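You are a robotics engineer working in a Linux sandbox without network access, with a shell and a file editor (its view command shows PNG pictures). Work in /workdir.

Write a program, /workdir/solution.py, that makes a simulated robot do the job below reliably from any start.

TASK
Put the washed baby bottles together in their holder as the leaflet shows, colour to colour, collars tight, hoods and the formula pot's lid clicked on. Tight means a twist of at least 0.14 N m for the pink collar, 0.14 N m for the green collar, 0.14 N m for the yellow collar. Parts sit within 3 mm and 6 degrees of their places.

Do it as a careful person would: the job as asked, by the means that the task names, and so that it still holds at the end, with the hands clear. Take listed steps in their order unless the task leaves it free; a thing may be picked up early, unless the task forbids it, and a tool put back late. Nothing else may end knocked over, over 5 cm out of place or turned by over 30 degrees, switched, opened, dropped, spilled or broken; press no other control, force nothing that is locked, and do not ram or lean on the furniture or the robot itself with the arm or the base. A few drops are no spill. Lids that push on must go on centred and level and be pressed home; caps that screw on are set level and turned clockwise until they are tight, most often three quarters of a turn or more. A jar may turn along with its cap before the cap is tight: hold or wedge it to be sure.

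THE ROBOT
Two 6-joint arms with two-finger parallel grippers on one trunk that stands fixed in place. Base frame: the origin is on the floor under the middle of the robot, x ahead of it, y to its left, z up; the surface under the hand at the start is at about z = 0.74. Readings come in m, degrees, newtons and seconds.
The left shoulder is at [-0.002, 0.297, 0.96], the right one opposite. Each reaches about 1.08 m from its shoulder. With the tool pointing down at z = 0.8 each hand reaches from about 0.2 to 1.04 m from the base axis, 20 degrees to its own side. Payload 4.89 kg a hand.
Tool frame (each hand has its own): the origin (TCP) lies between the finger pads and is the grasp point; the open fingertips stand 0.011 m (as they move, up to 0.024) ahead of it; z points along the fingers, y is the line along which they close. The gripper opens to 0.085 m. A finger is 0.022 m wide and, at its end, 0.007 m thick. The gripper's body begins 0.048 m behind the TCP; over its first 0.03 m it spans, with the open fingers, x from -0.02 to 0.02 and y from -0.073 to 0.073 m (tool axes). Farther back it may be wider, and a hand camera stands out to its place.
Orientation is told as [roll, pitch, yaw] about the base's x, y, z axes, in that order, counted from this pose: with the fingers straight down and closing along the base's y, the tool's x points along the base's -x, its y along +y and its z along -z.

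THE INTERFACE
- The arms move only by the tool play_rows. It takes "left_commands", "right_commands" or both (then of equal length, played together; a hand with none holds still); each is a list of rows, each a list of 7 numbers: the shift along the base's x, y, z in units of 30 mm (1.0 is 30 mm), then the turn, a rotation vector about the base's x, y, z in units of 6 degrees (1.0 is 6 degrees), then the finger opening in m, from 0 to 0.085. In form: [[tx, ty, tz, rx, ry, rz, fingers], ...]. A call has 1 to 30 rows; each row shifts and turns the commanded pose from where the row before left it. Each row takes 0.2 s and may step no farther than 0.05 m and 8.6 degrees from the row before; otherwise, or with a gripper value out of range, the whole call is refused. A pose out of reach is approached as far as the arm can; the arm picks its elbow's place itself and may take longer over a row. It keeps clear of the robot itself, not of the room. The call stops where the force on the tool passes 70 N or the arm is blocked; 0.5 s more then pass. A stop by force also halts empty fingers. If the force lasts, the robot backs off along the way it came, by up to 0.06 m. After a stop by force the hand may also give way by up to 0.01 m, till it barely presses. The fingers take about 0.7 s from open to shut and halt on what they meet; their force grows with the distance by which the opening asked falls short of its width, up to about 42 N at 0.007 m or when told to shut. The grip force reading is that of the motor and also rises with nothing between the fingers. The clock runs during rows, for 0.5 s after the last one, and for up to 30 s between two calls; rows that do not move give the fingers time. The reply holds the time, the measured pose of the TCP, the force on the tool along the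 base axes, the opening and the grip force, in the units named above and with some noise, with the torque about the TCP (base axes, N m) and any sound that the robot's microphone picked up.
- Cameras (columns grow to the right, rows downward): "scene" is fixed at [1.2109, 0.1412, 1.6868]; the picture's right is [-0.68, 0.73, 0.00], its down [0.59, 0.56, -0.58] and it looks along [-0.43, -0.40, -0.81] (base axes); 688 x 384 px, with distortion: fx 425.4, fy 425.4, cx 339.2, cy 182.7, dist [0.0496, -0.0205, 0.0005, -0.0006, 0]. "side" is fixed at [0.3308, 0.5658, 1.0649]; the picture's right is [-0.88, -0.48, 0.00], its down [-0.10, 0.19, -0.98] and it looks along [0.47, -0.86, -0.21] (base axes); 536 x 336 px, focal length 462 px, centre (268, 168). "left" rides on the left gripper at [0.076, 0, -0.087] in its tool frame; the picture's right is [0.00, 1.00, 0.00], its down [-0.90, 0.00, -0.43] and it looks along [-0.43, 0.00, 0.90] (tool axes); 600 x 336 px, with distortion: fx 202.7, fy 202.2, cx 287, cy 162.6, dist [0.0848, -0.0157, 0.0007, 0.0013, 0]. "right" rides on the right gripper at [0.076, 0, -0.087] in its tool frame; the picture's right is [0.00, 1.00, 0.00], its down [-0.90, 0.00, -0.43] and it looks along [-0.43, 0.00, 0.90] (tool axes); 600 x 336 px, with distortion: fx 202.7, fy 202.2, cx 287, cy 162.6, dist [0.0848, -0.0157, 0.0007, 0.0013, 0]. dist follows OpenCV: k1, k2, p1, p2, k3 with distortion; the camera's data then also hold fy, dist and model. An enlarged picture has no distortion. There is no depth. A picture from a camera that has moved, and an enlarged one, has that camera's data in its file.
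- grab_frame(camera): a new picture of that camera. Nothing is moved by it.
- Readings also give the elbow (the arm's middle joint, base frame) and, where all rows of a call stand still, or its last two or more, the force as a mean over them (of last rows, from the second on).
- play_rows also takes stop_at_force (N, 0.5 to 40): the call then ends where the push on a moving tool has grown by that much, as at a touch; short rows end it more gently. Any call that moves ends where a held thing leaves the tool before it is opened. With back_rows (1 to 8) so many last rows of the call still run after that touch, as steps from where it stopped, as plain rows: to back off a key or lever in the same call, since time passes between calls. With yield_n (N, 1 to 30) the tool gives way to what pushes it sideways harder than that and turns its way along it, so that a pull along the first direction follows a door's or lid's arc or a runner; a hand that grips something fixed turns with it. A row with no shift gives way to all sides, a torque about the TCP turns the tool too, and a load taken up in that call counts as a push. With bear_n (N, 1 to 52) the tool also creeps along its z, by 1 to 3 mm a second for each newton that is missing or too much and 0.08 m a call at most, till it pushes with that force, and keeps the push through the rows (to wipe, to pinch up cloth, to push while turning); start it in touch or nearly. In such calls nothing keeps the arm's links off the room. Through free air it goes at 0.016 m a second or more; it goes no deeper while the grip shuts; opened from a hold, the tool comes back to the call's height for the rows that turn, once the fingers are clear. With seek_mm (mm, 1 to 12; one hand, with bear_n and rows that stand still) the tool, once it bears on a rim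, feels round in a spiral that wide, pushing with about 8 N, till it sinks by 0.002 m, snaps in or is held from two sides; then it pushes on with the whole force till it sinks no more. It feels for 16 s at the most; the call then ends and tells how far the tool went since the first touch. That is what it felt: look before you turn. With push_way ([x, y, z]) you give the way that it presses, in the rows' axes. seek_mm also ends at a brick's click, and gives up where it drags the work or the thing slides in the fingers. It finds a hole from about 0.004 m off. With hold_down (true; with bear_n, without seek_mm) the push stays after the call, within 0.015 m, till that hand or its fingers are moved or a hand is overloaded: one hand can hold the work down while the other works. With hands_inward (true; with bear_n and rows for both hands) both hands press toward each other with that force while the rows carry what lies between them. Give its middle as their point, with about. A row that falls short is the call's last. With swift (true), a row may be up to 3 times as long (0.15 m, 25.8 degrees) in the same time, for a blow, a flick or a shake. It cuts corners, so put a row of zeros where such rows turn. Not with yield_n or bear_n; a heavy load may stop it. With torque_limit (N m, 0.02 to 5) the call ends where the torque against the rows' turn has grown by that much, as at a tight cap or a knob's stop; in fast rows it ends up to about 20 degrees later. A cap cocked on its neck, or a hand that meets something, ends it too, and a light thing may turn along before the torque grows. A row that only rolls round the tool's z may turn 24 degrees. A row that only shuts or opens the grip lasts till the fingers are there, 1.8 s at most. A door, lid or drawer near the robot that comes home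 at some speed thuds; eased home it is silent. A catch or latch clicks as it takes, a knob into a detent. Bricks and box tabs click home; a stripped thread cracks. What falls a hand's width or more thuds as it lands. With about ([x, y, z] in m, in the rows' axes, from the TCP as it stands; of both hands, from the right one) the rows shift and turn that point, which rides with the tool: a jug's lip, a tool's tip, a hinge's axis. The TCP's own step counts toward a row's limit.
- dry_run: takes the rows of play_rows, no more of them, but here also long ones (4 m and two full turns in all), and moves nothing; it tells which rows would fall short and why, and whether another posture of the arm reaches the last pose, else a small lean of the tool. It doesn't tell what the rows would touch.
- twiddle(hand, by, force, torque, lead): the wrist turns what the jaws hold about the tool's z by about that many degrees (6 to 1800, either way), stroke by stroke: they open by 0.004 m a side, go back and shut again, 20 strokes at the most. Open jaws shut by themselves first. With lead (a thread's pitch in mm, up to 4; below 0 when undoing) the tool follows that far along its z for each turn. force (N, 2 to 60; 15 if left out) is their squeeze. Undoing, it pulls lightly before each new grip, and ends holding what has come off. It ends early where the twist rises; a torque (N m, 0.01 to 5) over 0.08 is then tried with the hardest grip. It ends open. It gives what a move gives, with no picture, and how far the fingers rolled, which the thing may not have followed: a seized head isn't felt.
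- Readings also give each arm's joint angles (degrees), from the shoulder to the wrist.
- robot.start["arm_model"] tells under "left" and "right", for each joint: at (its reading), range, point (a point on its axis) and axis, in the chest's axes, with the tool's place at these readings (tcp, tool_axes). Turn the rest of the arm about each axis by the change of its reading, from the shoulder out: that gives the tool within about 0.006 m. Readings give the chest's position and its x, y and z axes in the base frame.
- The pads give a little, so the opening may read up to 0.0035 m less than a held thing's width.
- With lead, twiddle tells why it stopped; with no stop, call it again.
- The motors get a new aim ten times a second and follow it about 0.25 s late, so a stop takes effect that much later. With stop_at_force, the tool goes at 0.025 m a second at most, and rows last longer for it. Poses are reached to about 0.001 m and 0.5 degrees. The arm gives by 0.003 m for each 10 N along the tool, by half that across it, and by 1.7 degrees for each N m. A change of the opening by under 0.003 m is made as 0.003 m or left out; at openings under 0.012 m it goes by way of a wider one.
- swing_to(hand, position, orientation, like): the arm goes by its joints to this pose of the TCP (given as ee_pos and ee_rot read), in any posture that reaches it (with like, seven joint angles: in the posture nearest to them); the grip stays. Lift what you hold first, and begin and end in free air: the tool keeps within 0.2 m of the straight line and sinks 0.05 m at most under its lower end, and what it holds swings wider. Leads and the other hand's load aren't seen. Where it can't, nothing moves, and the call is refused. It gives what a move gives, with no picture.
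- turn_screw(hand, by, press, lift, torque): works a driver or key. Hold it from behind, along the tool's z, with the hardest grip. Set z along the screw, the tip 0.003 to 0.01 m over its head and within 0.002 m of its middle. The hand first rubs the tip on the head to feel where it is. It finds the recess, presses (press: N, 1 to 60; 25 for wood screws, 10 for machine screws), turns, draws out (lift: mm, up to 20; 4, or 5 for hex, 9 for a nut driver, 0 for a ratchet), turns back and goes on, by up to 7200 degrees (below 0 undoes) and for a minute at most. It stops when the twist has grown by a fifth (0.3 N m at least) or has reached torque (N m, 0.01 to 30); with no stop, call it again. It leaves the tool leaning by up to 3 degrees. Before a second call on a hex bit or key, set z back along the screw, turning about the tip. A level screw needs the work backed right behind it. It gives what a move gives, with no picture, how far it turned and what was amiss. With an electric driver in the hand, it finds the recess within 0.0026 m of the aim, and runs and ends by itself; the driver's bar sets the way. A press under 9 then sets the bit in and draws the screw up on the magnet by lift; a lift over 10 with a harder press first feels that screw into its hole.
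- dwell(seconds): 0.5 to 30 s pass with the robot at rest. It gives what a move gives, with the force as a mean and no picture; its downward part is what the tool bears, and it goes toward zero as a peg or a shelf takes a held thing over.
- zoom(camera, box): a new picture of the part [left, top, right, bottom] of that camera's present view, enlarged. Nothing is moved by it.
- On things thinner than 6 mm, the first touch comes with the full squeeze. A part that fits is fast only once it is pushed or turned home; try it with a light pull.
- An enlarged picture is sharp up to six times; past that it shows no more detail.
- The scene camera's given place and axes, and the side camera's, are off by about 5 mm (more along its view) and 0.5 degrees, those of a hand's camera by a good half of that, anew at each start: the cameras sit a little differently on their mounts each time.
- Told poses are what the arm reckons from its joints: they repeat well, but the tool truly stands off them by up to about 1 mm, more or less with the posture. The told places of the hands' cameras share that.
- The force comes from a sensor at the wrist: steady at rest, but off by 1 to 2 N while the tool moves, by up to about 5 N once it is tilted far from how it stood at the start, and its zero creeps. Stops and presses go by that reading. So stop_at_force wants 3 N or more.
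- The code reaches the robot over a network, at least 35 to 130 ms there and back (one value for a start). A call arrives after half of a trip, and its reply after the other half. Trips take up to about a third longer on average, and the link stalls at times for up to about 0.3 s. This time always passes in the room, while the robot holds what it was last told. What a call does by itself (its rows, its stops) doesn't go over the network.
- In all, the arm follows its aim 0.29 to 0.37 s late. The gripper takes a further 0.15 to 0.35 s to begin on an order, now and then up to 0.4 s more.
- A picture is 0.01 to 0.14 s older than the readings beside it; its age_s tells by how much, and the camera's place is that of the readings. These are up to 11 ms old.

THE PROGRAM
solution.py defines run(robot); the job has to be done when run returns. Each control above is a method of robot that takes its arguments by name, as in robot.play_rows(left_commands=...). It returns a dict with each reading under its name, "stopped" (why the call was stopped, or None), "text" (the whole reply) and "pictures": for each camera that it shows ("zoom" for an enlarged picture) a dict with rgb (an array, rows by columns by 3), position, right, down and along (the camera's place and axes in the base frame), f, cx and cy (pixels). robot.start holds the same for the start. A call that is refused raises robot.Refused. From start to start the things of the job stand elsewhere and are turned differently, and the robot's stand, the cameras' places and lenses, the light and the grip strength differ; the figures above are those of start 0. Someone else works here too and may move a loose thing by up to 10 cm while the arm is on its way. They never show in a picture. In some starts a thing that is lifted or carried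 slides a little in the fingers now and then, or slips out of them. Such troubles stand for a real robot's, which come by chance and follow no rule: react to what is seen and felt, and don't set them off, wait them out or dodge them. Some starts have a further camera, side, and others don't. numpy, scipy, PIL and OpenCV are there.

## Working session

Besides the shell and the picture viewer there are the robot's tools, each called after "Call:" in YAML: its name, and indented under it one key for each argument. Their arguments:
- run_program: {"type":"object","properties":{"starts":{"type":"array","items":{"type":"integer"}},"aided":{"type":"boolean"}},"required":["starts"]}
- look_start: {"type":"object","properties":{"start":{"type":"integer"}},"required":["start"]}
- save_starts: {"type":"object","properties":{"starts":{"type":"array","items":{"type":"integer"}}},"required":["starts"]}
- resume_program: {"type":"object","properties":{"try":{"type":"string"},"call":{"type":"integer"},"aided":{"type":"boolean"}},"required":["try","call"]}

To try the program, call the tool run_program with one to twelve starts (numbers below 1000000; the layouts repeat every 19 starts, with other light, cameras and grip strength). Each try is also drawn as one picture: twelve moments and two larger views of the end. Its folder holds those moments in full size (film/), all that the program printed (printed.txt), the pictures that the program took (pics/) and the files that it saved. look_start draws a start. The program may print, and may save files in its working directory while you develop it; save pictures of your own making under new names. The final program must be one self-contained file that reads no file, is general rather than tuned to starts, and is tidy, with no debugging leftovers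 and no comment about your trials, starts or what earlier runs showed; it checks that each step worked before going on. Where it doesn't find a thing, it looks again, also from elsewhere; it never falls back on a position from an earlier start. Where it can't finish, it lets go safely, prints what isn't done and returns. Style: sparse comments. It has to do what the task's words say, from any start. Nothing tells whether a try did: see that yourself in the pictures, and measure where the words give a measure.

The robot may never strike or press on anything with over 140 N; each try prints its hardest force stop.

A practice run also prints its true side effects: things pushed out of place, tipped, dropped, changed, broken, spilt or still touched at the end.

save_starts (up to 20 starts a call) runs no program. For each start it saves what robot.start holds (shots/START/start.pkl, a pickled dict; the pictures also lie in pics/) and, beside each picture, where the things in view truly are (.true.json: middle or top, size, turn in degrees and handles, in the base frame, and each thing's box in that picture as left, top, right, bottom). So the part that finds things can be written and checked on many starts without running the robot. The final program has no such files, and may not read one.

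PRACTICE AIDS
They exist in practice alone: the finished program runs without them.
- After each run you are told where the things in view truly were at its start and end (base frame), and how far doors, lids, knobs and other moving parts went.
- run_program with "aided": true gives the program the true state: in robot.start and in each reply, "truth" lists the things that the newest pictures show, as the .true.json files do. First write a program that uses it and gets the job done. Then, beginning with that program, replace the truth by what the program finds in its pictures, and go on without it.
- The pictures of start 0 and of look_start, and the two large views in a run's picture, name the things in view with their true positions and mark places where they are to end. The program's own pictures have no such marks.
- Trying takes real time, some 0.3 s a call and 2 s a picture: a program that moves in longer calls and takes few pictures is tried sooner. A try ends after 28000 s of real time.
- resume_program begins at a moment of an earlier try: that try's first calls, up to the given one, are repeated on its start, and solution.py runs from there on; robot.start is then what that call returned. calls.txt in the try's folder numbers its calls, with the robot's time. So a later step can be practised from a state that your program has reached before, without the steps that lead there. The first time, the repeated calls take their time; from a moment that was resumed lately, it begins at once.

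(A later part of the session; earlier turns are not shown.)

Call:
run_program:
  starts: [148,149,150,151,152,153,154,155,156,157,159,160]

```text
start 148: the program ran to its end; ended at 1266 s after 693 calls; force stops 0; side effects: none; picture: runs/070_start148/film.png
truly, at the start (base frame, m): pink baby bottle middle [0.484, -0.31, 0.795], turned 73.0 degrees; vent tube middle [0.777, 0.134, 0.751], turned 110.0 degrees; teat middle [0.415, -0.125, 0.759], turned -20.0 degrees; green baby bottle middle [0.679, 0.027, 0.795], turned -137.0 degrees; vent tube middle [0.465, 0.11, 0.751], turned -144.0 degrees; teat middle [0.748, -0.34, 0.759], turned 0.0 degrees; yellow baby bottle middle [0.763, -0.111, 0.795], turned -116.0 degrees; vent tube middle [0.552, -0.124, 0.751], turned -128.0 degrees; teat middle [0.719, -0.562, 0.759], turned 49.0 degrees; formula pot middle [0.607, -0.468, 0.771], turned 106.0 degrees; pink collar middle [0.485, 0.023, 0.75], turned -109.0 degrees; pink hood middle [0.78, -0.485, 0.763], turned 15.0 degrees; green collar middle [0.517, -0.436, 0.75], turned 77.0 degrees; green hood middle [0.764, -0.244, 0.763], turned -99.0 degrees; yellow collar middle [0.557, -0.235, 0.75], turned 101.0 degrees; yellow hood middle [0.59, 0.08, 0.763], turned 82.0 degrees
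truly, at the end (base frame, m): pink baby bottle middle [0.655, -0.087, 0.801], turned -34.0 degrees; vent tube middle [0.654, -0.247, 0.822], turned 73.0 degrees; teat middle [0.655, -0.087, 0.878], turned -137.0 degrees; green baby bottle middle [0.654, -0.167, 0.801], turned 84.0 degrees; vent tube middle [0.654, -0.166, 0.822], turned 44.0 degrees; teat middle [0.654, -0.166, 0.878], turned -100.0 degrees; yellow baby bottle middle [0.654, -0.247, 0.801], turned 122.0 degrees; vent tube middle [0.655, -0.086, 0.822], turned 78.0 degrees; teat middle [0.654, -0.246, 0.878], turned -42.0 degrees; formula pot middle [0.653, -0.327, 0.777], turned -25.0 degrees; pink collar middle [0.655, -0.087, 0.855], turned 144.0 degrees; pink hood middle [0.655, -0.087, 0.88], turned 45.0 degrees; green collar middle [0.654, -0.167, 0.855], turned 138.0 degrees; green hood middle [0.654, -0.167, 0.88], turned -89.0 degrees; yellow collar middle [0.654, -0.247, 0.855], turned -70.0 degrees; yellow hood middle [0.654, -0.247, 0.88], turned 52.0 degrees
At the pink well: the part slipped out of the fingers.
At the pink well: the part slipped out of the fingers.
At the pink well: the part is not where it was.
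At the green well: the part slipped out of the fingers.
The bottles and the pot are put together.

start 149: the program ran to its end; ended at 1343 s after 666 calls; force stops 0; side effects: none; picture: runs/070_start149/film.png
truly, at the start (base frame, m): pink baby bottle middle [0.718, -0.663, 0.795], turned 173.0 degrees; vent tube middle [0.817, -0.01, 0.751], turned -11.0 degrees; teat middle [0.437, 0.069, 0.759], turned 16.0 degrees; green baby bottle middle [0.581, 0.018, 0.795], turned 13.0 degrees; vent tube middle [0.536, -0.133, 0.751], turned -168.0 degrees; teat middle [0.736, -0.453, 0.759], turned 91.0 degrees; yellow baby bottle middle [0.616, -0.057, 0.795], turned 89.0 degrees; vent tube middle [0.763, -0.261, 0.751], turned 55.0 degrees; teat middle [0.467, -0.593, 0.759], turned 11.0 degrees; formula pot middle [0.765, -0.367, 0.771], turned 118.0 degrees; pink collar middle [0.547, -0.365, 0.75], turned 147.0 degrees; pink hood middle [0.713, -0.521, 0.763], turned -179.0 degrees; green collar middle [0.576, -0.544, 0.75], turned -170.0 degrees; green hood middle [0.504, -0.484, 0.763], turned -88.0 degrees; yellow collar middle [0.585, -0.665, 0.75], turned 147.0 degrees; yellow hood middle [0.483, -0.252, 0.763], turned -159.0 degrees
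truly, at the end (base frame, m): pink baby bottle middle [0.655, -0.184, 0.801], turned 103.0 degrees; vent tube middle [0.654, -0.344, 0.822], turned 120.0 degrees; teat middle [0.655, -0.264, 0.878], turned -147.0 degrees; green baby bottle middle [0.655, -0.264, 0.801], turned -141.0 degrees; vent tube middle [0.654, -0.184, 0.822], turned 27.0 degrees; teat middle [0.654, -0.344, 0.878], turned -20.0 degrees; yellow baby bottle middle [0.654, -0.343, 0.801], turned -61.0 degrees; vent tube middle [0.655, -0.264, 0.822], turned 128.0 degrees; teat middle [0.654, -0.184, 0.878], turned -60.0 degrees; formula pot middle [0.654, -0.424, 0.777], turned 38.0 degrees; pink collar middle [0.655, -0.184, 0.855], turned -41.0 degrees; pink hood middle [0.655, -0.184, 0.88], turned -149.0 degrees; green collar middle [0.655, -0.264, 0.855], turned -100.0 degrees; green hood middle [0.655, -0.264, 0.88], turned -68.0 degrees; yellow collar middle [0.654, -0.343, 0.855], turned 87.0 degrees; yellow hood middle [0.654, -0.343, 0.88], turned -169.0 degrees
The bottles and the pot are put together.

start 150: the program ran to its end; ended at 1281 s after 680 calls; force stops 0; side effects: none; picture: runs/070_start150/film.png
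truly, at the start (base frame, m): pink baby bottle middle [0.59, -0.5, 0.795], turned 121.0 degrees; vent tube middle [0.519, 0.005, 0.751], turned 94.0 degrees; teat middle [0.574, -0.063, 0.759], turned -60.0 degrees; green baby bottle middle [0.759, 0.23, 0.795], turned -82.0 degrees; vent tube middle [0.513, 0.148, 0.751], turned 156.0 degrees; teat middle [0.451, -0.206, 0.759], turned 103.0 degrees; yellow baby bottle middle [0.641, 0.077, 0.795], turned -68.0 degrees; vent tube middle [0.731, 0.151, 0.786], turned -166.0 degrees; teat middle [0.715, -0.524, 0.759], turned 153.0 degrees; formula pot middle [0.439, -0.443, 0.771], turned -173.0 degrees; pink collar middle [0.655, 0.167, 0.75], turned 68.0 degrees; pink hood middle [0.469, -0.542, 0.763], turned -110.0 degrees; green collar middle [0.507, -0.31, 0.75], turned -169.0 degrees; green hood middle [0.76, -0.153, 0.763], turned -145.0 degrees; yellow collar middle [0.777, -0.241, 0.75], turned -93.0 degrees; yellow hood middle [0.893, 0.101, 0.763], turned -177.0 degrees
truly, at the end (base frame, m): pink baby bottle middle [0.658, -0.035, 0.801], turned 63.0 degrees; vent tube middle [0.657, -0.115, 0.822], turned -28.0 degrees; teat middle [0.657, -0.115, 0.878], turned 177.0 degrees; green baby bottle middle [0.657, -0.115, 0.801], turned 163.0 degrees; vent tube middle [0.656, -0.195, 0.822], turned 122.0 degrees; teat middle [0.658, -0.035, 0.878], turned 3.0 degrees; yellow baby bottle middle [0.657, -0.195, 0.801], turned 173.0 degrees; vent tube middle [0.658, -0.036, 0.822], turned 77.0 degrees; teat middle [0.656, -0.195, 0.878], turned 75.0 degrees; formula pot middle [0.655, -0.277, 0.777], turned -63.0 degrees; pink collar middle [0.658, -0.035, 0.855], turned -30.0 degrees; pink hood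 middle [0.658, -0.035, 0.88], turned -49.0 degrees; green collar middle [0.657, -0.115, 0.855], turned 67.0 degrees; green hood middle [0.657, -0.115, 0.88], turned -144.0 degrees; yellow collar middle [0.657, -0.195, 0.855], turned -22.0 degrees; yellow hood middle [0.657, -0.195, 0.88], turned 172.0 degrees
The bottles and the pot are put together.

start 151: the program ran to its end; ended at 1275 s after 677 calls; force stops 0; side effects: none; picture: runs/070_start151/film.png
truly, at the start (base frame, m): pink baby bottle middle [0.658, -0.183, 0.795], turned -179.0 degrees; vent tube middle [0.756, 0.009, 0.751], turned -9.0 degrees; teat middle [0.645, -0.078, 0.759], turned 33.0 degrees; green baby bottle middle [0.564, 0.046, 0.795], turned -153.0 degrees; vent tube middle [0.567, -0.159, 0.751], turned 178.0 degrees; teat middle [0.878, -0.305, 0.759], turned -75.0 degrees; yellow baby bottle middle [0.56, -0.045, 0.795], turned -92.0 degrees; vent tube middle [0.791, 0.131, 0.751], turned -98.0 degrees; teat middle [0.693, -0.437, 0.759], turned -2.0 degrees; formula pot middle [0.833, -0.487, 0.771], turned 77.0 degrees; pink collar middle [0.654, -0.257, 0.75], turned -117.0 degrees; pink hood middle [0.6, -0.394, 0.763], turned 101.0 degrees; green collar middle [0.527, -0.31, 0.75], turned -158.0 degrees; green hood middle [0.501, -0.177, 0.763], turned 158.0 degrees; yellow collar middle [0.869, -0.243, 0.75], turned 93.0 degrees; yellow hood middle [0.871, -0.143, 0.763], turned 53.0 degrees
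truly, at the end (base frame, m): pink baby bottle middle [0.757, -0.086, 0.801], turned 59.0 degrees; vent tube middle [0.756, -0.245, 0.822], turned -81.0 degrees; teat middle [0.756, -0.245, 0.878], turned -125.0 degrees; green baby bottle middle [0.757, -0.165, 0.801], turned 110.0 degrees; vent tube middle [0.757, -0.085, 0.822], turned 24.0 degrees; teat middle [0.757, -0.165, 0.878], turned 178.0 degrees; yellow baby bottle middle [0.756, -0.245, 0.801], turned 108.0 degrees; vent tube middle [0.757, -0.165, 0.822], turned 88.0 degrees; teat middle [0.757, -0.085, 0.878], turned -106.0 degrees; formula pot middle [0.755, -0.327, 0.777], turned -153.0 degrees; pink collar middle [0.757, -0.086, 0.855], turned -80.0 degrees; pink hood middle [0.757, -0.086, 0.88], turned 131.0 degrees; green collar middle [0.757, -0.165, 0.855], turned 65.0 degrees; green hood middle [0.757, -0.165, 0.88], turned 149.0 degrees; yellow collar middle [0.756, -0.245, 0.855], turned 123.0 degrees; yellow hood middle [0.756, -0.245, 0.88], turned 43.0 degrees
At the pink well: the fingers did not close on the part.
The bottles and the pot are put together.

start 152: the program ran to its end; ended at 1505 s after 751 calls; force stops 0; side effects: none; picture: runs/070_start152/film.png
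truly, at the start (base frame, m): pink baby bottle middle [0.821, -0.471, 0.795], turned 53.0 degrees; vent tube middle [0.738, 0.057, 0.751], turned -42.0 degrees; teat middle [0.703, -0.391, 0.759], turned 116.0 degrees; green baby bottle middle [0.824, -0.006, 0.795], turned 106.0 degrees; vent tube middle [0.909, -0.208, 0.751], turned -29.0 degrees; teat middle [0.639, -0.422, 0.759], turned 172.0 degrees; yellow baby bottle middle [0.995, 0.02, 0.795], turned 24.0 degrees; vent tube middle [0.705, -0.231, 0.751], turned -100.0 degrees; teat middle [0.608, -0.511, 0.759], turned -98.0 degrees; formula pot middle [0.732, -0.569, 0.771], turned 77.0 degrees; pink collar middle [0.595, -0.114, 0.75], turned -67.0 degrees; pink hood middle [0.574, -0.425, 0.763], turned -14.0 degrees; green collar middle [0.833, -0.574, 0.75], turned -80.0 degrees; green hood middle [0.583, -0.216, 0.763], turned 56.0 degrees; yellow collar middle [0.902, -0.399, 0.75], turned 63.0 degrees; yellow hood middle [0.681, -0.125, 0.763], turned -5.0 degrees
truly, at the end (base frame, m): pink baby bottle middle [0.806, -0.134, 0.801], turned -53.0 degrees; vent tube middle [0.806, -0.134, 0.822], turned -124.0 degrees; teat middle [0.806, -0.134, 0.878], turned 1.0 degrees; green baby bottle middle [0.805, -0.213, 0.801], turned 18.0 degrees; vent tube middle [0.804, -0.294, 0.822], turned 105.0 degrees; teat middle [0.805, -0.213, 0.878], turned 64.0 degrees; yellow baby bottle middle [0.804, -0.294, 0.801], turned -72.0 degrees; vent tube middle [0.805, -0.214, 0.822], turned 79.0 degrees; teat middle [0.804, -0.293, 0.878], turned -52.0 degrees; formula pot middle [0.804, -0.374, 0.777], turned -53.0 degrees; pink collar middle [0.806, -0.134, 0.855], turned 124.0 degrees; pink hood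 middle [0.806, -0.134, 0.88], turned 2.0 degrees; green collar middle [0.805, -0.213, 0.855], turned -136.0 degrees; green hood middle [0.805, -0.213, 0.88], turned 56.0 degrees; yellow collar middle [0.804, -0.294, 0.855], turned 86.0 degrees; yellow hood middle [0.804, -0.294, 0.88], turned -15.0 degrees
At the pink well: the part slipped out of the fingers.
At the pink well: the part slipped out of the fingers.
At the green well: the part slipped out of the fingers.
The bottles and the pot are put together.

start 153: the program ran to its end; ended at 1692 s after 833 calls; force stops 0; side effects: none; picture: runs/070_start153/film.png
truly, at the start (base frame, m): pink baby bottle middle [0.691, -0.685, 0.795], turned -106.0 degrees; vent tube middle [0.834, -0.02, 0.751], turned -14.0 degrees; teat middle [0.505, -0.269, 0.759], turned -38.0 degrees; green baby bottle middle [0.591, -0.061, 0.795], turned -114.0 degrees; vent tube middle [0.787, 0.044, 0.751], turned -149.0 degrees; teat middle [0.556, -0.472, 0.759], turned 174.0 degrees; yellow baby bottle middle [0.573, -0.302, 0.795], turned 95.0 degrees; vent tube middle [0.782, -0.163, 0.751], turned -44.0 degrees; teat middle [0.53, -0.578, 0.759], turned -161.0 degrees; formula pot middle [0.492, -0.648, 0.771], turned 20.0 degrees; pink collar middle [0.383, -0.076, 0.75], turned 61.0 degrees; pink hood middle [0.782, -0.361, 0.763], turned 69.0 degrees; green collar middle [0.673, -0.585, 0.75], turned -102.0 degrees; green hood middle [0.487, -0.416, 0.763], turned -58.0 degrees; yellow collar middle [0.746, -0.492, 0.75], turned -72.0 degrees; yellow hood middle [0.596, 0.053, 0.763], turned 39.0 degrees
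truly, at the end (base frame, m): pink baby bottle middle [0.656, -0.182, 0.801], turned 170.0 degrees; vent tube middle [0.656, -0.263, 0.822], turned 129.0 degrees; teat middle [0.656, -0.182, 0.878], turned -152.0 degrees; green baby bottle middle [0.655, -0.262, 0.801], turned 123.0 degrees; vent tube middle [0.656, -0.182, 0.822], turned 34.0 degrees; teat middle [0.654, -0.343, 0.878], turned 87.0 degrees; yellow baby bottle middle [0.653, -0.343, 0.801], turned -10.0 degrees; vent tube middle [0.654, -0.343, 0.822], turned 126.0 degrees; teat middle [0.655, -0.262, 0.878], turned 129.0 degrees; formula pot middle [0.654, -0.422, 0.777], turned 120.0 degrees; pink collar middle [0.656, -0.182, 0.855], turned -2.0 degrees; pink hood middle [0.656, -0.182, 0.88], turned 80.0 degrees; green collar middle [0.655, -0.262, 0.855], turned 5.0 degrees; green hood middle [0.655, -0.262, 0.88], turned -38.0 degrees; yellow collar middle [0.653, -0.343, 0.855], turned -6.0 degrees; yellow hood middle [0.653, -0.343, 0.88], turned 0.0 degrees
At the pink well: the fingers did not close on the part.
At the green well: the part slipped out of the fingers.
At the green well: the part slipped out of the fingers.
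At the green well: the part slipped out of the fingers.
At the green well: the fingers did not close on the part.
At the green well: the part slipped out of the fingers.
At the green well: the part slipped out of the fingers.
At the green well: the part slipped out of the fingers.
At the green well: the fingers did not close on the part.
The bottles and the pot are put together.

start 154: the program ran to its end; ended at 1269 s after 660 calls; force stops 0; side effects: none; picture: runs/070_start154/film.png
truly, at the start (base frame, m): pink baby bottle middle [0.756, -0.503, 0.795], turned -150.0 degrees; vent tube middle [0.922, 0.02, 0.751], turned -176.0 degrees; teat middle [0.647, -0.187, 0.759], turned -30.0 degrees; green baby bottle middle [0.513, 0.11, 0.795], turned 143.0 degrees; vent tube middle [0.618, 0.067, 0.751], turned 31.0 degrees; teat middle [0.592, -0.247, 0.759], turned -119.0 degrees; yellow baby bottle middle [0.628, -0.042, 0.795], turned -96.0 degrees; vent tube middle [0.567, -0.107, 0.751], turned 87.0 degrees; teat middle [0.66, -0.458, 0.759], turned -117.0 degrees; formula pot middle [0.591, -0.584, 0.771], turned 169.0 degrees; pink collar middle [0.453, -0.083, 0.75], turned 12.0 degrees; pink hood middle [0.736, -0.428, 0.763], turned 3.0 degrees; green collar middle [0.579, -0.336, 0.75], turned -165.0 degrees; green hood middle [0.862, -0.119, 0.763], turned -89.0 degrees; yellow collar middle [0.667, -0.312, 0.75], turned -171.0 degrees; yellow hood middle [0.773, 0.11, 0.763], turned 27.0 degrees
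truly, at the end (base frame, m): pink baby bottle middle [0.753, -0.083, 0.801], turned 127.0 degrees; vent tube middle [0.752, -0.243, 0.822], turned 128.0 degrees; teat middle [0.752, -0.163, 0.878], turned -134.0 degrees; green baby bottle middle [0.752, -0.163, 0.801], turned 13.0 degrees; vent tube middle [0.753, -0.083, 0.822], turned -87.0 degrees; teat middle [0.753, -0.082, 0.878], turned 92.0 degrees; yellow baby bottle middle [0.751, -0.243, 0.801], turned 144.0 degrees; vent tube middle [0.752, -0.164, 0.822], turned -14.0 degrees; teat middle [0.752, -0.243, 0.878], turned 169.0 degrees; formula pot middle [0.751, -0.323, 0.777], turned -172.0 degrees; pink collar middle [0.753, -0.083, 0.855], turned 156.0 degrees; pink hood middle [0.753, -0.083, 0.88], turned 34.0 degrees; green collar middle [0.752, -0.163, 0.855], turned -106.0 degrees; green hood middle [0.752, -0.163, 0.88], turned -99.0 degrees; yellow collar middle [0.751, -0.243, 0.855], turned 39.0 degrees; yellow hood middle [0.751, -0.243, 0.88], turned 7.0 degrees
The bottles and the pot are put together.

start 155: the program ran to its end; ended at 1254 s after 661 calls; force stops 0; side effects: none; picture: runs/070_start155/film.png
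truly, at the start (base frame, m): pink baby bottle middle [0.747, -0.424, 0.795], turned -162.0 degrees; vent tube middle [0.681, 0.171, 0.759], turned -54.0 degrees; teat middle [0.637, -0.123, 0.759], turned -98.0 degrees; green baby bottle middle [0.709, 0.059, 0.795], turned -38.0 degrees; vent tube middle [0.908, 0.077, 0.751], turned 0.0 degrees; teat middle [0.851, -0.153, 0.759], turned -92.0 degrees; yellow baby bottle middle [0.463, 0.069, 0.795], turned 14.0 degrees; vent tube middle [0.508, -0.138, 0.751], turned 53.0 degrees; teat middle [0.643, -0.5, 0.759], turned 164.0 degrees; formula pot middle [0.722, -0.541, 0.771], turned 15.0 degrees; pink collar middle [0.859, -0.218, 0.75], turned -97.0 degrees; pink hood middle [0.848, -0.441, 0.763], turned 39.0 degrees; green collar middle [0.532, -0.43, 0.75], turned -1.0 degrees; green hood middle [0.659, -0.272, 0.763], turned -72.0 degrees; yellow collar middle [0.602, -0.352, 0.75], turned 122.0 degrees; yellow hood middle [0.554, 0.049, 0.763], turned 59.0 degrees
truly, at the end (base frame, m): pink baby bottle middle [0.757, -0.086, 0.801], turned 106.0 degrees; vent tube middle [0.757, -0.166, 0.822], turned 120.0 degrees; teat middle [0.758, -0.086, 0.878], turned 141.0 degrees; green baby bottle middle [0.757, -0.166, 0.801], turned -128.0 degrees; vent tube middle [0.756, -0.247, 0.822], turned 131.0 degrees; teat middle [0.757, -0.166, 0.878], turned 144.0 degrees; yellow baby bottle middle [0.756, -0.246, 0.801], turned -124.0 degrees; vent tube middle [0.757, -0.086, 0.822], turned -54.0 degrees; teat middle [0.756, -0.247, 0.878], turned -22.0 degrees; formula pot middle [0.756, -0.327, 0.777], turned 37.0 degrees; pink collar middle [0.757, -0.086, 0.855], turned -44.0 degrees; pink hood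 middle [0.757, -0.086, 0.88], turned 69.0 degrees; green collar middle [0.757, -0.166, 0.855], turned 56.0 degrees; green hood middle [0.757, -0.166, 0.88], turned -111.0 degrees; yellow collar middle [0.756, -0.246, 0.855], turned -136.0 degrees; yellow hood middle [0.756, -0.246, 0.88], turned 29.0 degrees
At the yellow well: the part slipped out of the fingers.
At the purple well: the part slipped out of the fingers.
The bottles and the pot are put together.

start 156: the program ran to its end; ended at 1201 s after 628 calls; force stops 0; side effects: none; picture: runs/070_start156/film.png
truly, at the start (base frame, m): pink baby bottle middle [0.706, -0.232, 0.795], turned -171.0 degrees; vent tube middle [0.381, 0.253, 0.751], turned 57.0 degrees; teat middle [0.711, 0.222, 0.759], turned -133.0 degrees; green baby bottle middle [0.631, 0.066, 0.795], turned -26.0 degrees; vent tube middle [0.389, -0.089, 0.751], turned 100.0 degrees; teat middle [0.422, -0.227, 0.759], turned -15.0 degrees; yellow baby bottle middle [0.717, -0.11, 0.795], turned 99.0 degrees; vent tube middle [0.568, 0.212, 0.76], turned -16.0 degrees; teat middle [0.551, -0.517, 0.759], turned -83.0 degrees; formula pot middle [0.803, -0.444, 0.771], turned -165.0 degrees; pink collar middle [0.358, 0.077, 0.75], turned 150.0 degrees; pink hood middle [0.457, -0.447, 0.763], turned 53.0 degrees; green collar middle [0.647, -0.443, 0.75], turned -55.0 degrees; green hood middle [0.5, -0.214, 0.763], turned 156.0 degrees; yellow collar middle [0.549, 0.108, 0.75], turned 79.0 degrees; yellow hood middle [0.453, 0.114, 0.763], turned 58.0 degrees
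truly, at the end (base frame, m): pink baby bottle middle [0.605, -0.036, 0.801], turned 84.0 degrees; vent tube middle [0.605, -0.117, 0.822], turned -25.0 degrees; teat middle [0.605, -0.117, 0.878], turned 102.0 degrees; green baby bottle middle [0.605, -0.116, 0.801], turned -141.0 degrees; vent tube middle [0.606, -0.036, 0.822], turned -19.0 degrees; teat middle [0.606, -0.035, 0.878], turned -128.0 degrees; yellow baby bottle middle [0.604, -0.197, 0.801], turned -31.0 degrees; vent tube middle [0.605, -0.197, 0.822], turned -148.0 degrees; teat middle [0.605, -0.196, 0.878], turned -163.0 degrees; formula pot middle [0.604, -0.277, 0.777], turned 65.0 degrees; pink collar middle [0.605, -0.036, 0.855], turned 22.0 degrees; pink hood middle [0.605, -0.036, 0.88], turned 94.0 degrees; green collar middle [0.605, -0.116, 0.855], turned 52.0 degrees; green hood middle [0.605, -0.116, 0.88], turned 156.0 degrees; yellow collar middle [0.604, -0.197, 0.855], turned -100.0 degrees; yellow hood middle [0.604, -0.197, 0.88], turned 27.0 degrees
The bottles and the pot are put together.

start 157: the program ran to its end; ended at 1150 s after 624 calls; force stops 0; side effects: none; picture: runs/070_start157/film.png
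truly, at the start (base frame, m): pink baby bottle middle [0.756, -0.204, 0.795], turned 180.0 degrees; vent tube middle [0.514, 0.239, 0.751], turned -20.0 degrees; teat middle [0.535, -0.3, 0.759], turned -163.0 degrees; green baby bottle middle [0.561, 0.08, 0.795], turned -20.0 degrees; vent tube middle [0.586, 0.202, 0.751], turned -36.0 degrees; teat middle [0.384, -0.018, 0.759], turned 154.0 degrees; yellow baby bottle middle [0.756, -0.091, 0.795], turned -134.0 degrees; vent tube middle [0.531, -0.011, 0.751], turned 15.0 degrees; teat middle [0.543, -0.225, 0.759], turned -3.0 degrees; formula pot middle [0.725, -0.473, 0.771], turned -162.0 degrees; pink collar middle [0.429, 0.163, 0.75], turned 55.0 degrees; pink hood middle [0.622, -0.512, 0.763], turned -3.0 degrees; green collar middle [0.594, -0.409, 0.75], turned -123.0 degrees; green hood middle [0.442, -0.164, 0.763], turned 38.0 degrees; yellow collar middle [0.711, -0.366, 0.75], turned 103.0 degrees; yellow hood middle [0.672, 0.156, 0.763], turned 156.0 degrees
truly, at the end (base frame, m): pink baby bottle middle [0.658, -0.035, 0.801], turned 128.0 degrees; vent tube middle [0.657, -0.115, 0.822], turned -138.0 degrees; teat middle [0.658, -0.035, 0.878], turned 144.0 degrees; green baby bottle middle [0.658, -0.115, 0.801], turned -118.0 degrees; vent tube middle [0.656, -0.195, 0.822], turned -85.0 degrees; teat middle [0.657, -0.116, 0.878], turned 28.0 degrees; yellow baby bottle middle [0.657, -0.195, 0.801], turned 147.0 degrees; vent tube middle [0.658, -0.035, 0.822], turned -32.0 degrees; teat middle [0.656, -0.195, 0.878], turned -87.0 degrees; formula pot middle [0.658, -0.277, 0.777], turned -151.0 degrees; pink collar middle [0.658, -0.035, 0.855], turned 34.0 degrees; pink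 hood middle [0.658, -0.035, 0.88], turned 47.0 degrees; green collar middle [0.658, -0.115, 0.855], turned 169.0 degrees; green hood middle [0.658, -0.115, 0.88], turned 39.0 degrees; yellow collar middle [0.657, -0.195, 0.855], turned -155.0 degrees; yellow hood middle [0.657, -0.195, 0.88], turned 126.0 degrees
The bottles and the pot are put together.

start 159: the program ran to its end; ended at 3334 s after 1713 calls; force stops 0; side effects: none; picture: runs/070_start159/film.png
truly, at the start (base frame, m): pink baby bottle middle [0.636, -0.482, 0.795], turned -94.0 degrees; vent tube middle [1.078, 0.076, 0.751], turned 179.0 degrees; teat middle [0.628, -0.04, 0.759], turned 126.0 degrees; green baby bottle middle [0.882, 0.162, 0.795], turned -20.0 degrees; vent tube middle [0.925, 0.065, 0.751], turned 152.0 degrees; teat middle [0.697, -0.024, 0.759], turned 38.0 degrees; yellow baby bottle middle [0.795, -0.082, 0.795], turned -43.0 degrees; vent tube middle [0.824, 0.079, 0.751], turned -24.0 degrees; teat middle [0.936, -0.358, 0.759], turned 88.0 degrees; formula pot middle [0.672, -0.298, 0.771], turned 24.0 degrees; pink collar middle [0.631, 0.122, 0.75], turned -122.0 degrees; pink hood middle [1.008, -0.209, 0.763], turned 70.0 degrees; green collar middle [0.852, -0.389, 0.75], turned 102.0 degrees; green hood middle [1.002, -0.061, 0.763], turned -120.0 degrees; yellow collar middle [0.763, -0.492, 0.75], turned 71.0 degrees; yellow hood middle [0.714, 0.181, 0.763], turned 142.0 degrees
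truly, at the end (base frame, m): pink baby bottle middle [0.889, -0.043, 0.801], turned 171.0 degrees; vent tube middle [0.885, -0.204, 0.822], turned 120.0 degrees; teat middle [0.889, -0.043, 0.878], turned -13.0 degrees; green baby bottle middle [0.887, -0.123, 0.801], turned -143.0 degrees; vent tube middle [0.887, -0.122, 0.822], turned 44.0 degrees; teat middle [0.887, -0.122, 0.878], turned -102.0 degrees; yellow baby bottle middle [0.884, -0.204, 0.801], turned 62.0 degrees; vent tube middle [0.889, -0.043, 0.822], turned -86.0 degrees; teat middle [0.884, -0.204, 0.878], turned 73.0 degrees; formula pot middle [0.882, -0.284, 0.777], turned 34.0 degrees; pink collar middle [0.889, -0.043, 0.855], turned 103.0 degrees; pink hood middle [0.931, -0.571, 0.764], turned -94.0 degrees; green collar middle [0.887, -0.123, 0.855], turned -132.0 degrees; green hood middle [0.887, -0.123, 0.88], turned -120.0 degrees; yellow collar middle [0.884, -0.204, 0.855], turned -144.0 degrees; yellow hood middle [0.884, -0.204, 0.88], turned 112.0 degrees
At the yellow well: the part slipped out of the fingers.
At the yellow well: the fingers met something.
At the pink well: the collar does not get tight.
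At the pink well: the collar does not get tight.
At the yellow well: the part slipped out of the fingers.
At the pink well: the part slipped out of the fingers.
At the pink well: there is no way to get at the part.
At the pink well: there is no way to get at the part.
At the pink well: there is no way to get at the part.
At the pink well: there is no way to get at the part.
At the pink well: there is no way to get at the part.
At the pink well: there is no way to get at the part.
At the pink well: there is no way to get at the part.
At the pink well: there is no way to get at the part.
At the pink well: there is no way to get at the part.
At the pink well: there is no way to get at the part.
At the pink well: there is no way to get at the part.
At the pink well: there is no way to get at the part.
At the pink well: there is no way to get at the part.
At the pink well: there is no way to get at the part.
At the pink well: there is no way to get at the part.
Not done: hood in the pink well.

start 160: the program ran to its end; ended at 1458 s after 734 calls; force stops 0; side effects: none; picture: runs/070_start160/film.png
truly, at the start (base frame, m): pink baby bottle middle [0.617, -0.274, 0.795], turned 156.0 degrees; vent tube middle [0.536, 0.15, 0.751], turned -91.0 degrees; teat middle [0.799, 0.082, 0.759], turned 149.0 degrees; green baby bottle middle [0.644, 0.071, 0.795], turned 153.0 degrees; vent tube middle [0.975, 0.121, 0.751], turned 44.0 degrees; teat middle [0.72, 0.122, 0.759], turned 166.0 degrees; yellow baby bottle middle [0.495, -0.007, 0.795], turned -72.0 degrees; vent tube middle [0.718, 0.212, 0.751], turned 130.0 degrees; teat middle [0.473, -0.412, 0.759], turned -63.0 degrees; formula pot middle [0.531, -0.329, 0.771], turned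 -138.0 degrees; pink collar middle [0.657, -0.061, 0.75], turned -108.0 degrees; pink hood middle [0.695, -0.427, 0.763], turned 127.0 degrees; green collar middle [0.939, -0.492, 0.75], turned 147.0 degrees; green hood middle [0.642, -0.174, 0.763], turned -153.0 degrees; yellow collar middle [0.85, -0.17, 0.75], turned 53.0 degrees; yellow hood middle [0.48, 0.082, 0.763], turned 79.0 degrees
truly, at the end (base frame, m): pink baby bottle middle [0.758, -0.034, 0.801], turned 57.0 degrees; vent tube middle [0.758, -0.034, 0.822], turned 85.0 degrees; teat middle [0.756, -0.114, 0.878], turned 11.0 degrees; green baby bottle middle [0.756, -0.114, 0.801], turned 15.0 degrees; vent tube middle [0.755, -0.194, 0.822], turned 100.0 degrees; teat middle [0.758, -0.034, 0.878], turned 36.0 degrees; yellow baby bottle middle [0.755, -0.194, 0.801], turned 146.0 degrees; vent tube middle [0.756, -0.114, 0.822], turned 73.0 degrees; teat middle [0.756, -0.194, 0.878], turned -160.0 degrees; formula pot middle [0.756, -0.275, 0.777], turned -128.0 degrees; pink collar middle [0.758, -0.034, 0.855], turned 62.0 degrees; pink hood middle [0.758, -0.034, 0.88], turned 158.0 degrees; green collar middle [0.756, -0.114, 0.855], turned -108.0 degrees; green hood middle [0.756, -0.114, 0.88], turned -153.0 degrees; yellow collar middle [0.755, -0.194, 0.855], turned 82.0 degrees; yellow hood middle [0.755, -0.194, 0.88], turned 39.0 degrees
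At the yellow well: the fingers did not close on the part.
The bottles and the pot are put together.
```

```bash
cd /workdir && cmp solution.py final_070.py && echo same && wc -l solution.py && ls -d runs/070* && ls runs/070_start159 && cat runs/070_start159/printed.txt | head -80
```

```text
same
1903 solution.py
runs/070_start148
runs/070_start149
runs/070_start150
runs/070_start151
runs/070_start152
runs/070_start153
runs/070_start154
runs/070_start155
runs/070_start156
runs/070_start157
runs/070_start159
runs/070_start160
calls.txt
film
film.png
pics
printed.txt
solution.py
At the yellow well: the part slipped out of the fingers.
At the yellow well: the fingers met something.
At the pink well: the collar does not get tight.
At the pink well: the collar does not get tight.
At the yellow well: the part slipped out of the fingers.
At the pink well: the part slipped out of the fingers.
At the pink well: there is no way to get at the part.
At the pink well: there is no way to get at the part.
At the pink well: there is no way to get at the part.
At the pink well: there is no way to get at the part.
At the pink well: there is no way to get at the part.
At the pink well: there is no way to get at the part.
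At the pink well: there is no way to get at the part.
At the pink well: there is no way to get at the part.
At the pink well: there is no way to get at the part.
At the pink well: there is no way to get at the part.
At the pink well: there is no way to get at the part.
At the pink well: there is no way to get at the part.
At the pink well: there is no way to get at the part.
At the pink well: there is no way to get at the part.
At the pink well: there is no way to get at the part.
Not done: hood in the pink well.
```

```bash
cd /workdir && grep -n "open(\|np.load\|pickle\|imwrite\|truth\|import " solution.py | head -30; echo ---; grep -n "#" solution.py | head -80; echo ---; cat chk.py
```

```text
2:from collections import Counter, namedtuple
3:from copy import copy
4:from itertools import chain, islice, product
6:import cv2
7:import numpy as np
8:from scipy.ndimage import map_coordinates
9:from scipy.spatial.transform import Rotation
---
14:# Outlines of the parts: (radius, height) from the foot up.
27:# How far down a part the fingers reach, and its width there.
30:# Height of each part's foot over the table once it is fitted.
34:# How far from upright, in degrees, a part lies on its side, and how far it may lean and still fall upright.
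37:# The hand cannot turn an upturned lid right over: it lets it go at this tilt, so high over the table.
45:# The workplace, counted from the holder's middle: boxes as x0, x1, y0, y1, height.
60:# ---------------------------------------------------------------- geometry
189:# ---------------------------------------------------------------- the arms
270:# ---------------------------------------------------------------- seeing
273:# Hue, its spread and the least saturation, once the table is taken as white.
276:# Collars are deeper in colour than this, the other parts of their colour paler.
278:# The hue that parts amber from yellow.
280:# Radii between which the closed end of a part is flat.
689:# ---------------------------------------------------------------- what is where
903:# ---------------------------------------------------------------- planning
908:# How far over its seat a part meets the work on its way down.
911:# The clearance wanted round the hand's somewhat roomy model, and what will do where there is no other way.
915:# A way to hold a part, with the slants that it allows; side is -1 where the part's foot points up, and skew is
916:# the angle by which the closing fingers have to swing the part round.
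919:# Two more ways to get a vent tube out of a tight spot: by its stem, or by the faces of its flange.
1236:# ---------------------------------------------------------------- moving
1355:# ---------------------------------------------------------------- the job
1357:# Places to look at for loose parts, counted from the holder's middle, each with the camera's heading.
1360:# The thread's pitch, the turn that runs a collar down it, the small turns after that, and the twist sought.
1362:# The length at the foot of a fitted part that does not show.
1364:# How far over its seat a part may come to rest: when it has gone in, and when it is only caught on an edge.
1367:# Finger openings for a teat: to carry it, to leave it round enough to centre itself, and to let it drop.
1371:# Finger openings asked on the parts that must not get the full squeeze, by their widths.
1373:# How far, along and about the tool's axes, the parts that are not held rigidly may sit off in the fingers.
1377:# Finger openings at which the fingertips rest on the rim of a part that is open on top.
---
"""chk.py RUN: lists what each try printed"""
import glob,sys
for d in sorted(glob.glob(f'runs/{sys.argv[1]}_*')):
    print(d, open(d+'/calls.txt').read().splitlines()[-1], '|', ' / '.join(open(d+'/printed.txt').read().splitlines()))
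```

View /workdir/runs/070_start159/film.png

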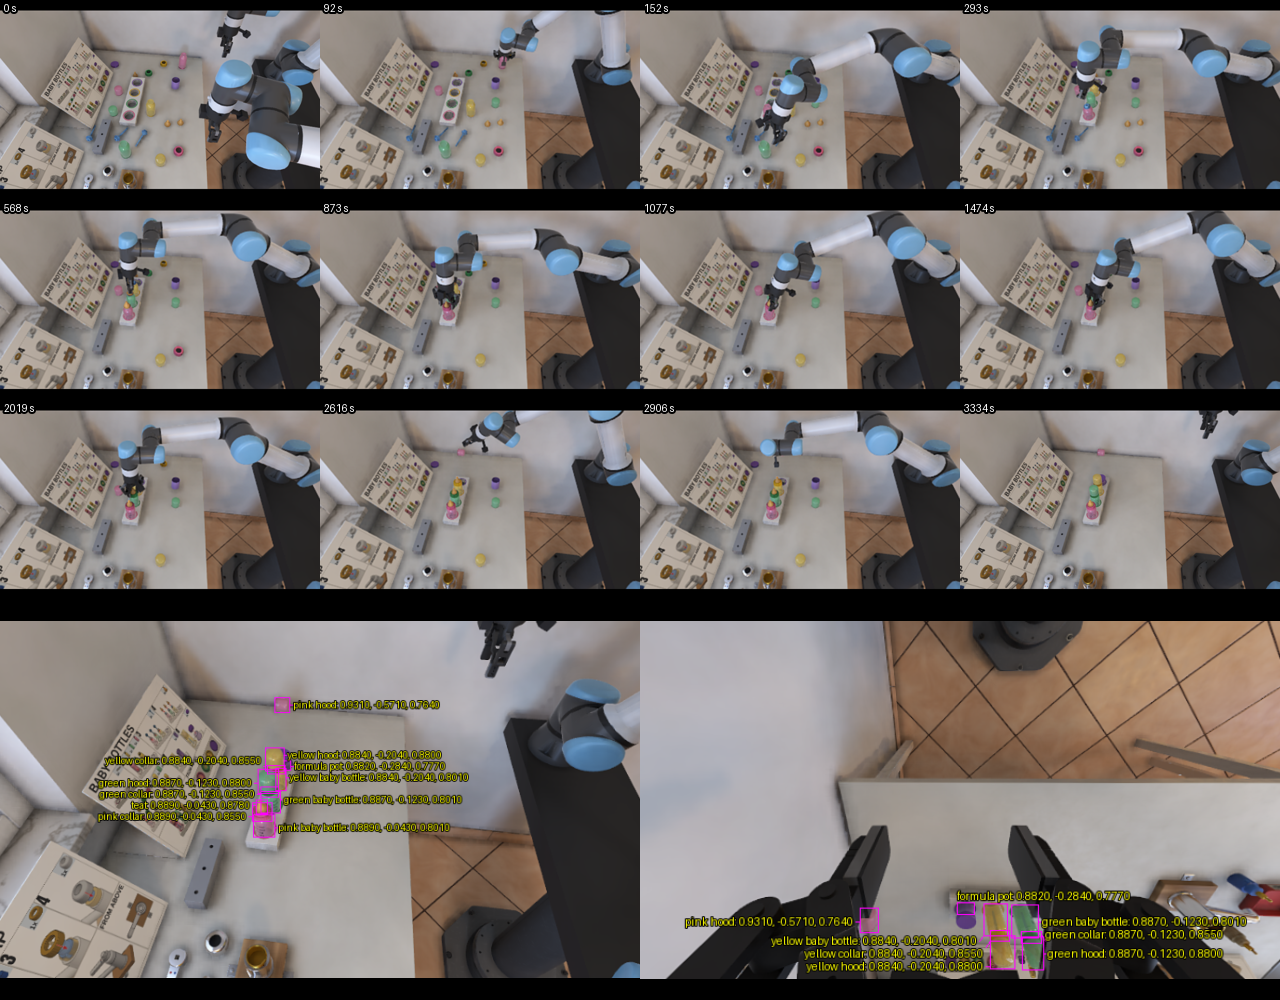

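```bash
cd /workdir && python chk.py 070 | cut -c1-700; ls runs/070_start159/film; cmp runs/070_start159/solution.py solution.py && echo same
```

```text
runs/070_start148 693 1266.0 s play_rows | At the pink well: the part slipped out of the fingers. / At the pink well: the part slipped out of the fingers. / At the pink well: the part is not where it was. / At the green well: the part slipped out of the fingers. / The bottles and the pot are put together.
runs/070_start149 666 1343.0 s play_rows | The bottles and the pot are put together.
runs/070_start150 680 1281.0 s play_rows | The bottles and the pot are put together.
runs/070_start151 677 1274.9 s play_rows | At the pink well: the fingers did not close on the part. / The bottles and the pot are put together.
runs/070_start152 751 1505.2 s play_rows | At the pink well: the part slipped out of the fingers. / At the pink well: the part slipped out of the fingers. / At the green well: the part slipped out of the fingers. / The bottles and the pot are put together.
runs/070_start153 833 1691.7 s play_rows | At the pink well: the fingers did not close on the part. / At the green well: the part slipped out of the fingers. / At the green well: the part slipped out of the fingers. / At the green well: the part slipped out of the fingers. / At the green well: the fingers did not close on the part. / At the green well: the part slipped out of the fingers. / At the green well: the part slipped out of the fingers. / At the green well: the part slipped out of the fingers. / At the green well: the fingers did not close on the part. / The bottles and the pot are put together.
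runs/070_start154 660 1269.4 s play_rows | The bottles and the pot are put together.
runs/070_start155 661 1253.5 s play_rows | At the yellow well: the part slipped out of the fingers. / At the purple well: the part slipped out of the fingers. / The bottles and the pot are put together.
runs/070_start156 628 1200.9 s play_rows | The bottles and the pot are put together.
runs/070_start157 624 1149.7 s play_rows | The bottles and the pot are put together.
runs/070_start159 1713 3333.8 s play_rows | At the yellow well: the part slipped out of the fingers. / At the yellow well: the fingers met something. / At the pink well: the collar does not get tight. / At the pink well: the collar does not get tight. / At the yellow well: the part slipped out of the fingers. / At the pink well: the part slipped out of the fingers. / At the pink well: there is no way to get at the part. / At the pink well: there is no way to get at the part. / At the pink well: there is no way to get at the part. / At the pink well: there is no way to get at the part. / At the pink well: there is no way to get at the part. / At the pink well: there is no way to get at the pa
runs/070_start160 734 1458.3 s play_rows | At the yellow well: the fingers did not close on the part. / The bottles and the pot are put together.
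00_0s.png
01_92s.png
02_152s.png
03_293s.png
04_568s.png
05_873s.png
06_1077s.png
07_1474s.png
08_2019s.png
09_2616s.png
10_2906s.png
11_3334s.png
same
```

```bash
cd /workdir && python - <<'E'
import glob,cv2,numpy as np
from PIL import Image
ds=[d for d in sorted(glob.glob('runs/070_*')) if not d.endswith('159')]
for d in ds:
    ps=sorted(glob.glob(d+'/pics/*.png'))
    f=sorted(glob.glob(d+'/film/*'))[-1]
    print(d,len(ps),[p.split('/')[-1] for p in ps[-4:]],Image.open(f).size)
tiles=[]
for d in ds:
    im=cv2.imread(sorted(glob.glob(d+'/film/*'))[-1])
    im=cv2.resize(im,(640,358))
    cv2.putText(im,d[-3:],(5,25),0,0.9,(0,255,255),2)
    tiles.append(im)
tiles.append(np.zeros_like(tiles[0]))
cv2.imwrite('/tmp/ends.png',np.vstack([np.hstack(tiles[i:i+3]) for i in range(0,12,3)]))
E
grep -n "def .*check\|def .*verify\|def run\|put together\|Not done" solution.py
```

```text
runs/070_start148 93 ['708_right.png', '717_right.png', '733_right.png', '741_right.png'] (640, 400)
runs/070_start149 75 ['682_right.png', '700_right.png', '702_right.png', '711_right.png'] (640, 400)
runs/070_start150 79 ['699_right.png', '715_right.png', '717_right.png', '726_right.png'] (640, 400)
runs/070_start151 76 ['705_right.png', '711_right.png', '713_right.png', '722_right.png'] (640, 400)
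runs/070_start152 100 ['782_right.png', '788_right.png', '791_right.png', '800_right.png'] (640, 400)
runs/070_start153 137 ['846_right.png', '855_right.png', '872_right.png', '881_right.png'] (640, 400)
runs/070_start154 65 ['674_right.png', '683_right.png', '700_right.png', '710_right.png'] (640, 400)
runs/070_start155 84 ['678_right.png', '696_right.png', '698_right.png', '707_right.png'] (640, 400)
runs/070_start156 65 ['656_right.png', '665_right.png', '671_right.png', '677_right.png'] (640, 400)
runs/070_start157 69 ['640_right.png', '650_right.png', '656_right.png', '665_right.png'] (640, 400)
runs/070_start160 86 ['756_right.png', '765_right.png', '771_right.png', '780_right.png'] (640, 400)
1768:    def run_down(self, collar, angle):
1894:def run(robot):
1903:    print('Not done: ' + ', '.join(left) + '.' if left else 'The bottles and the pot are put together.')
```

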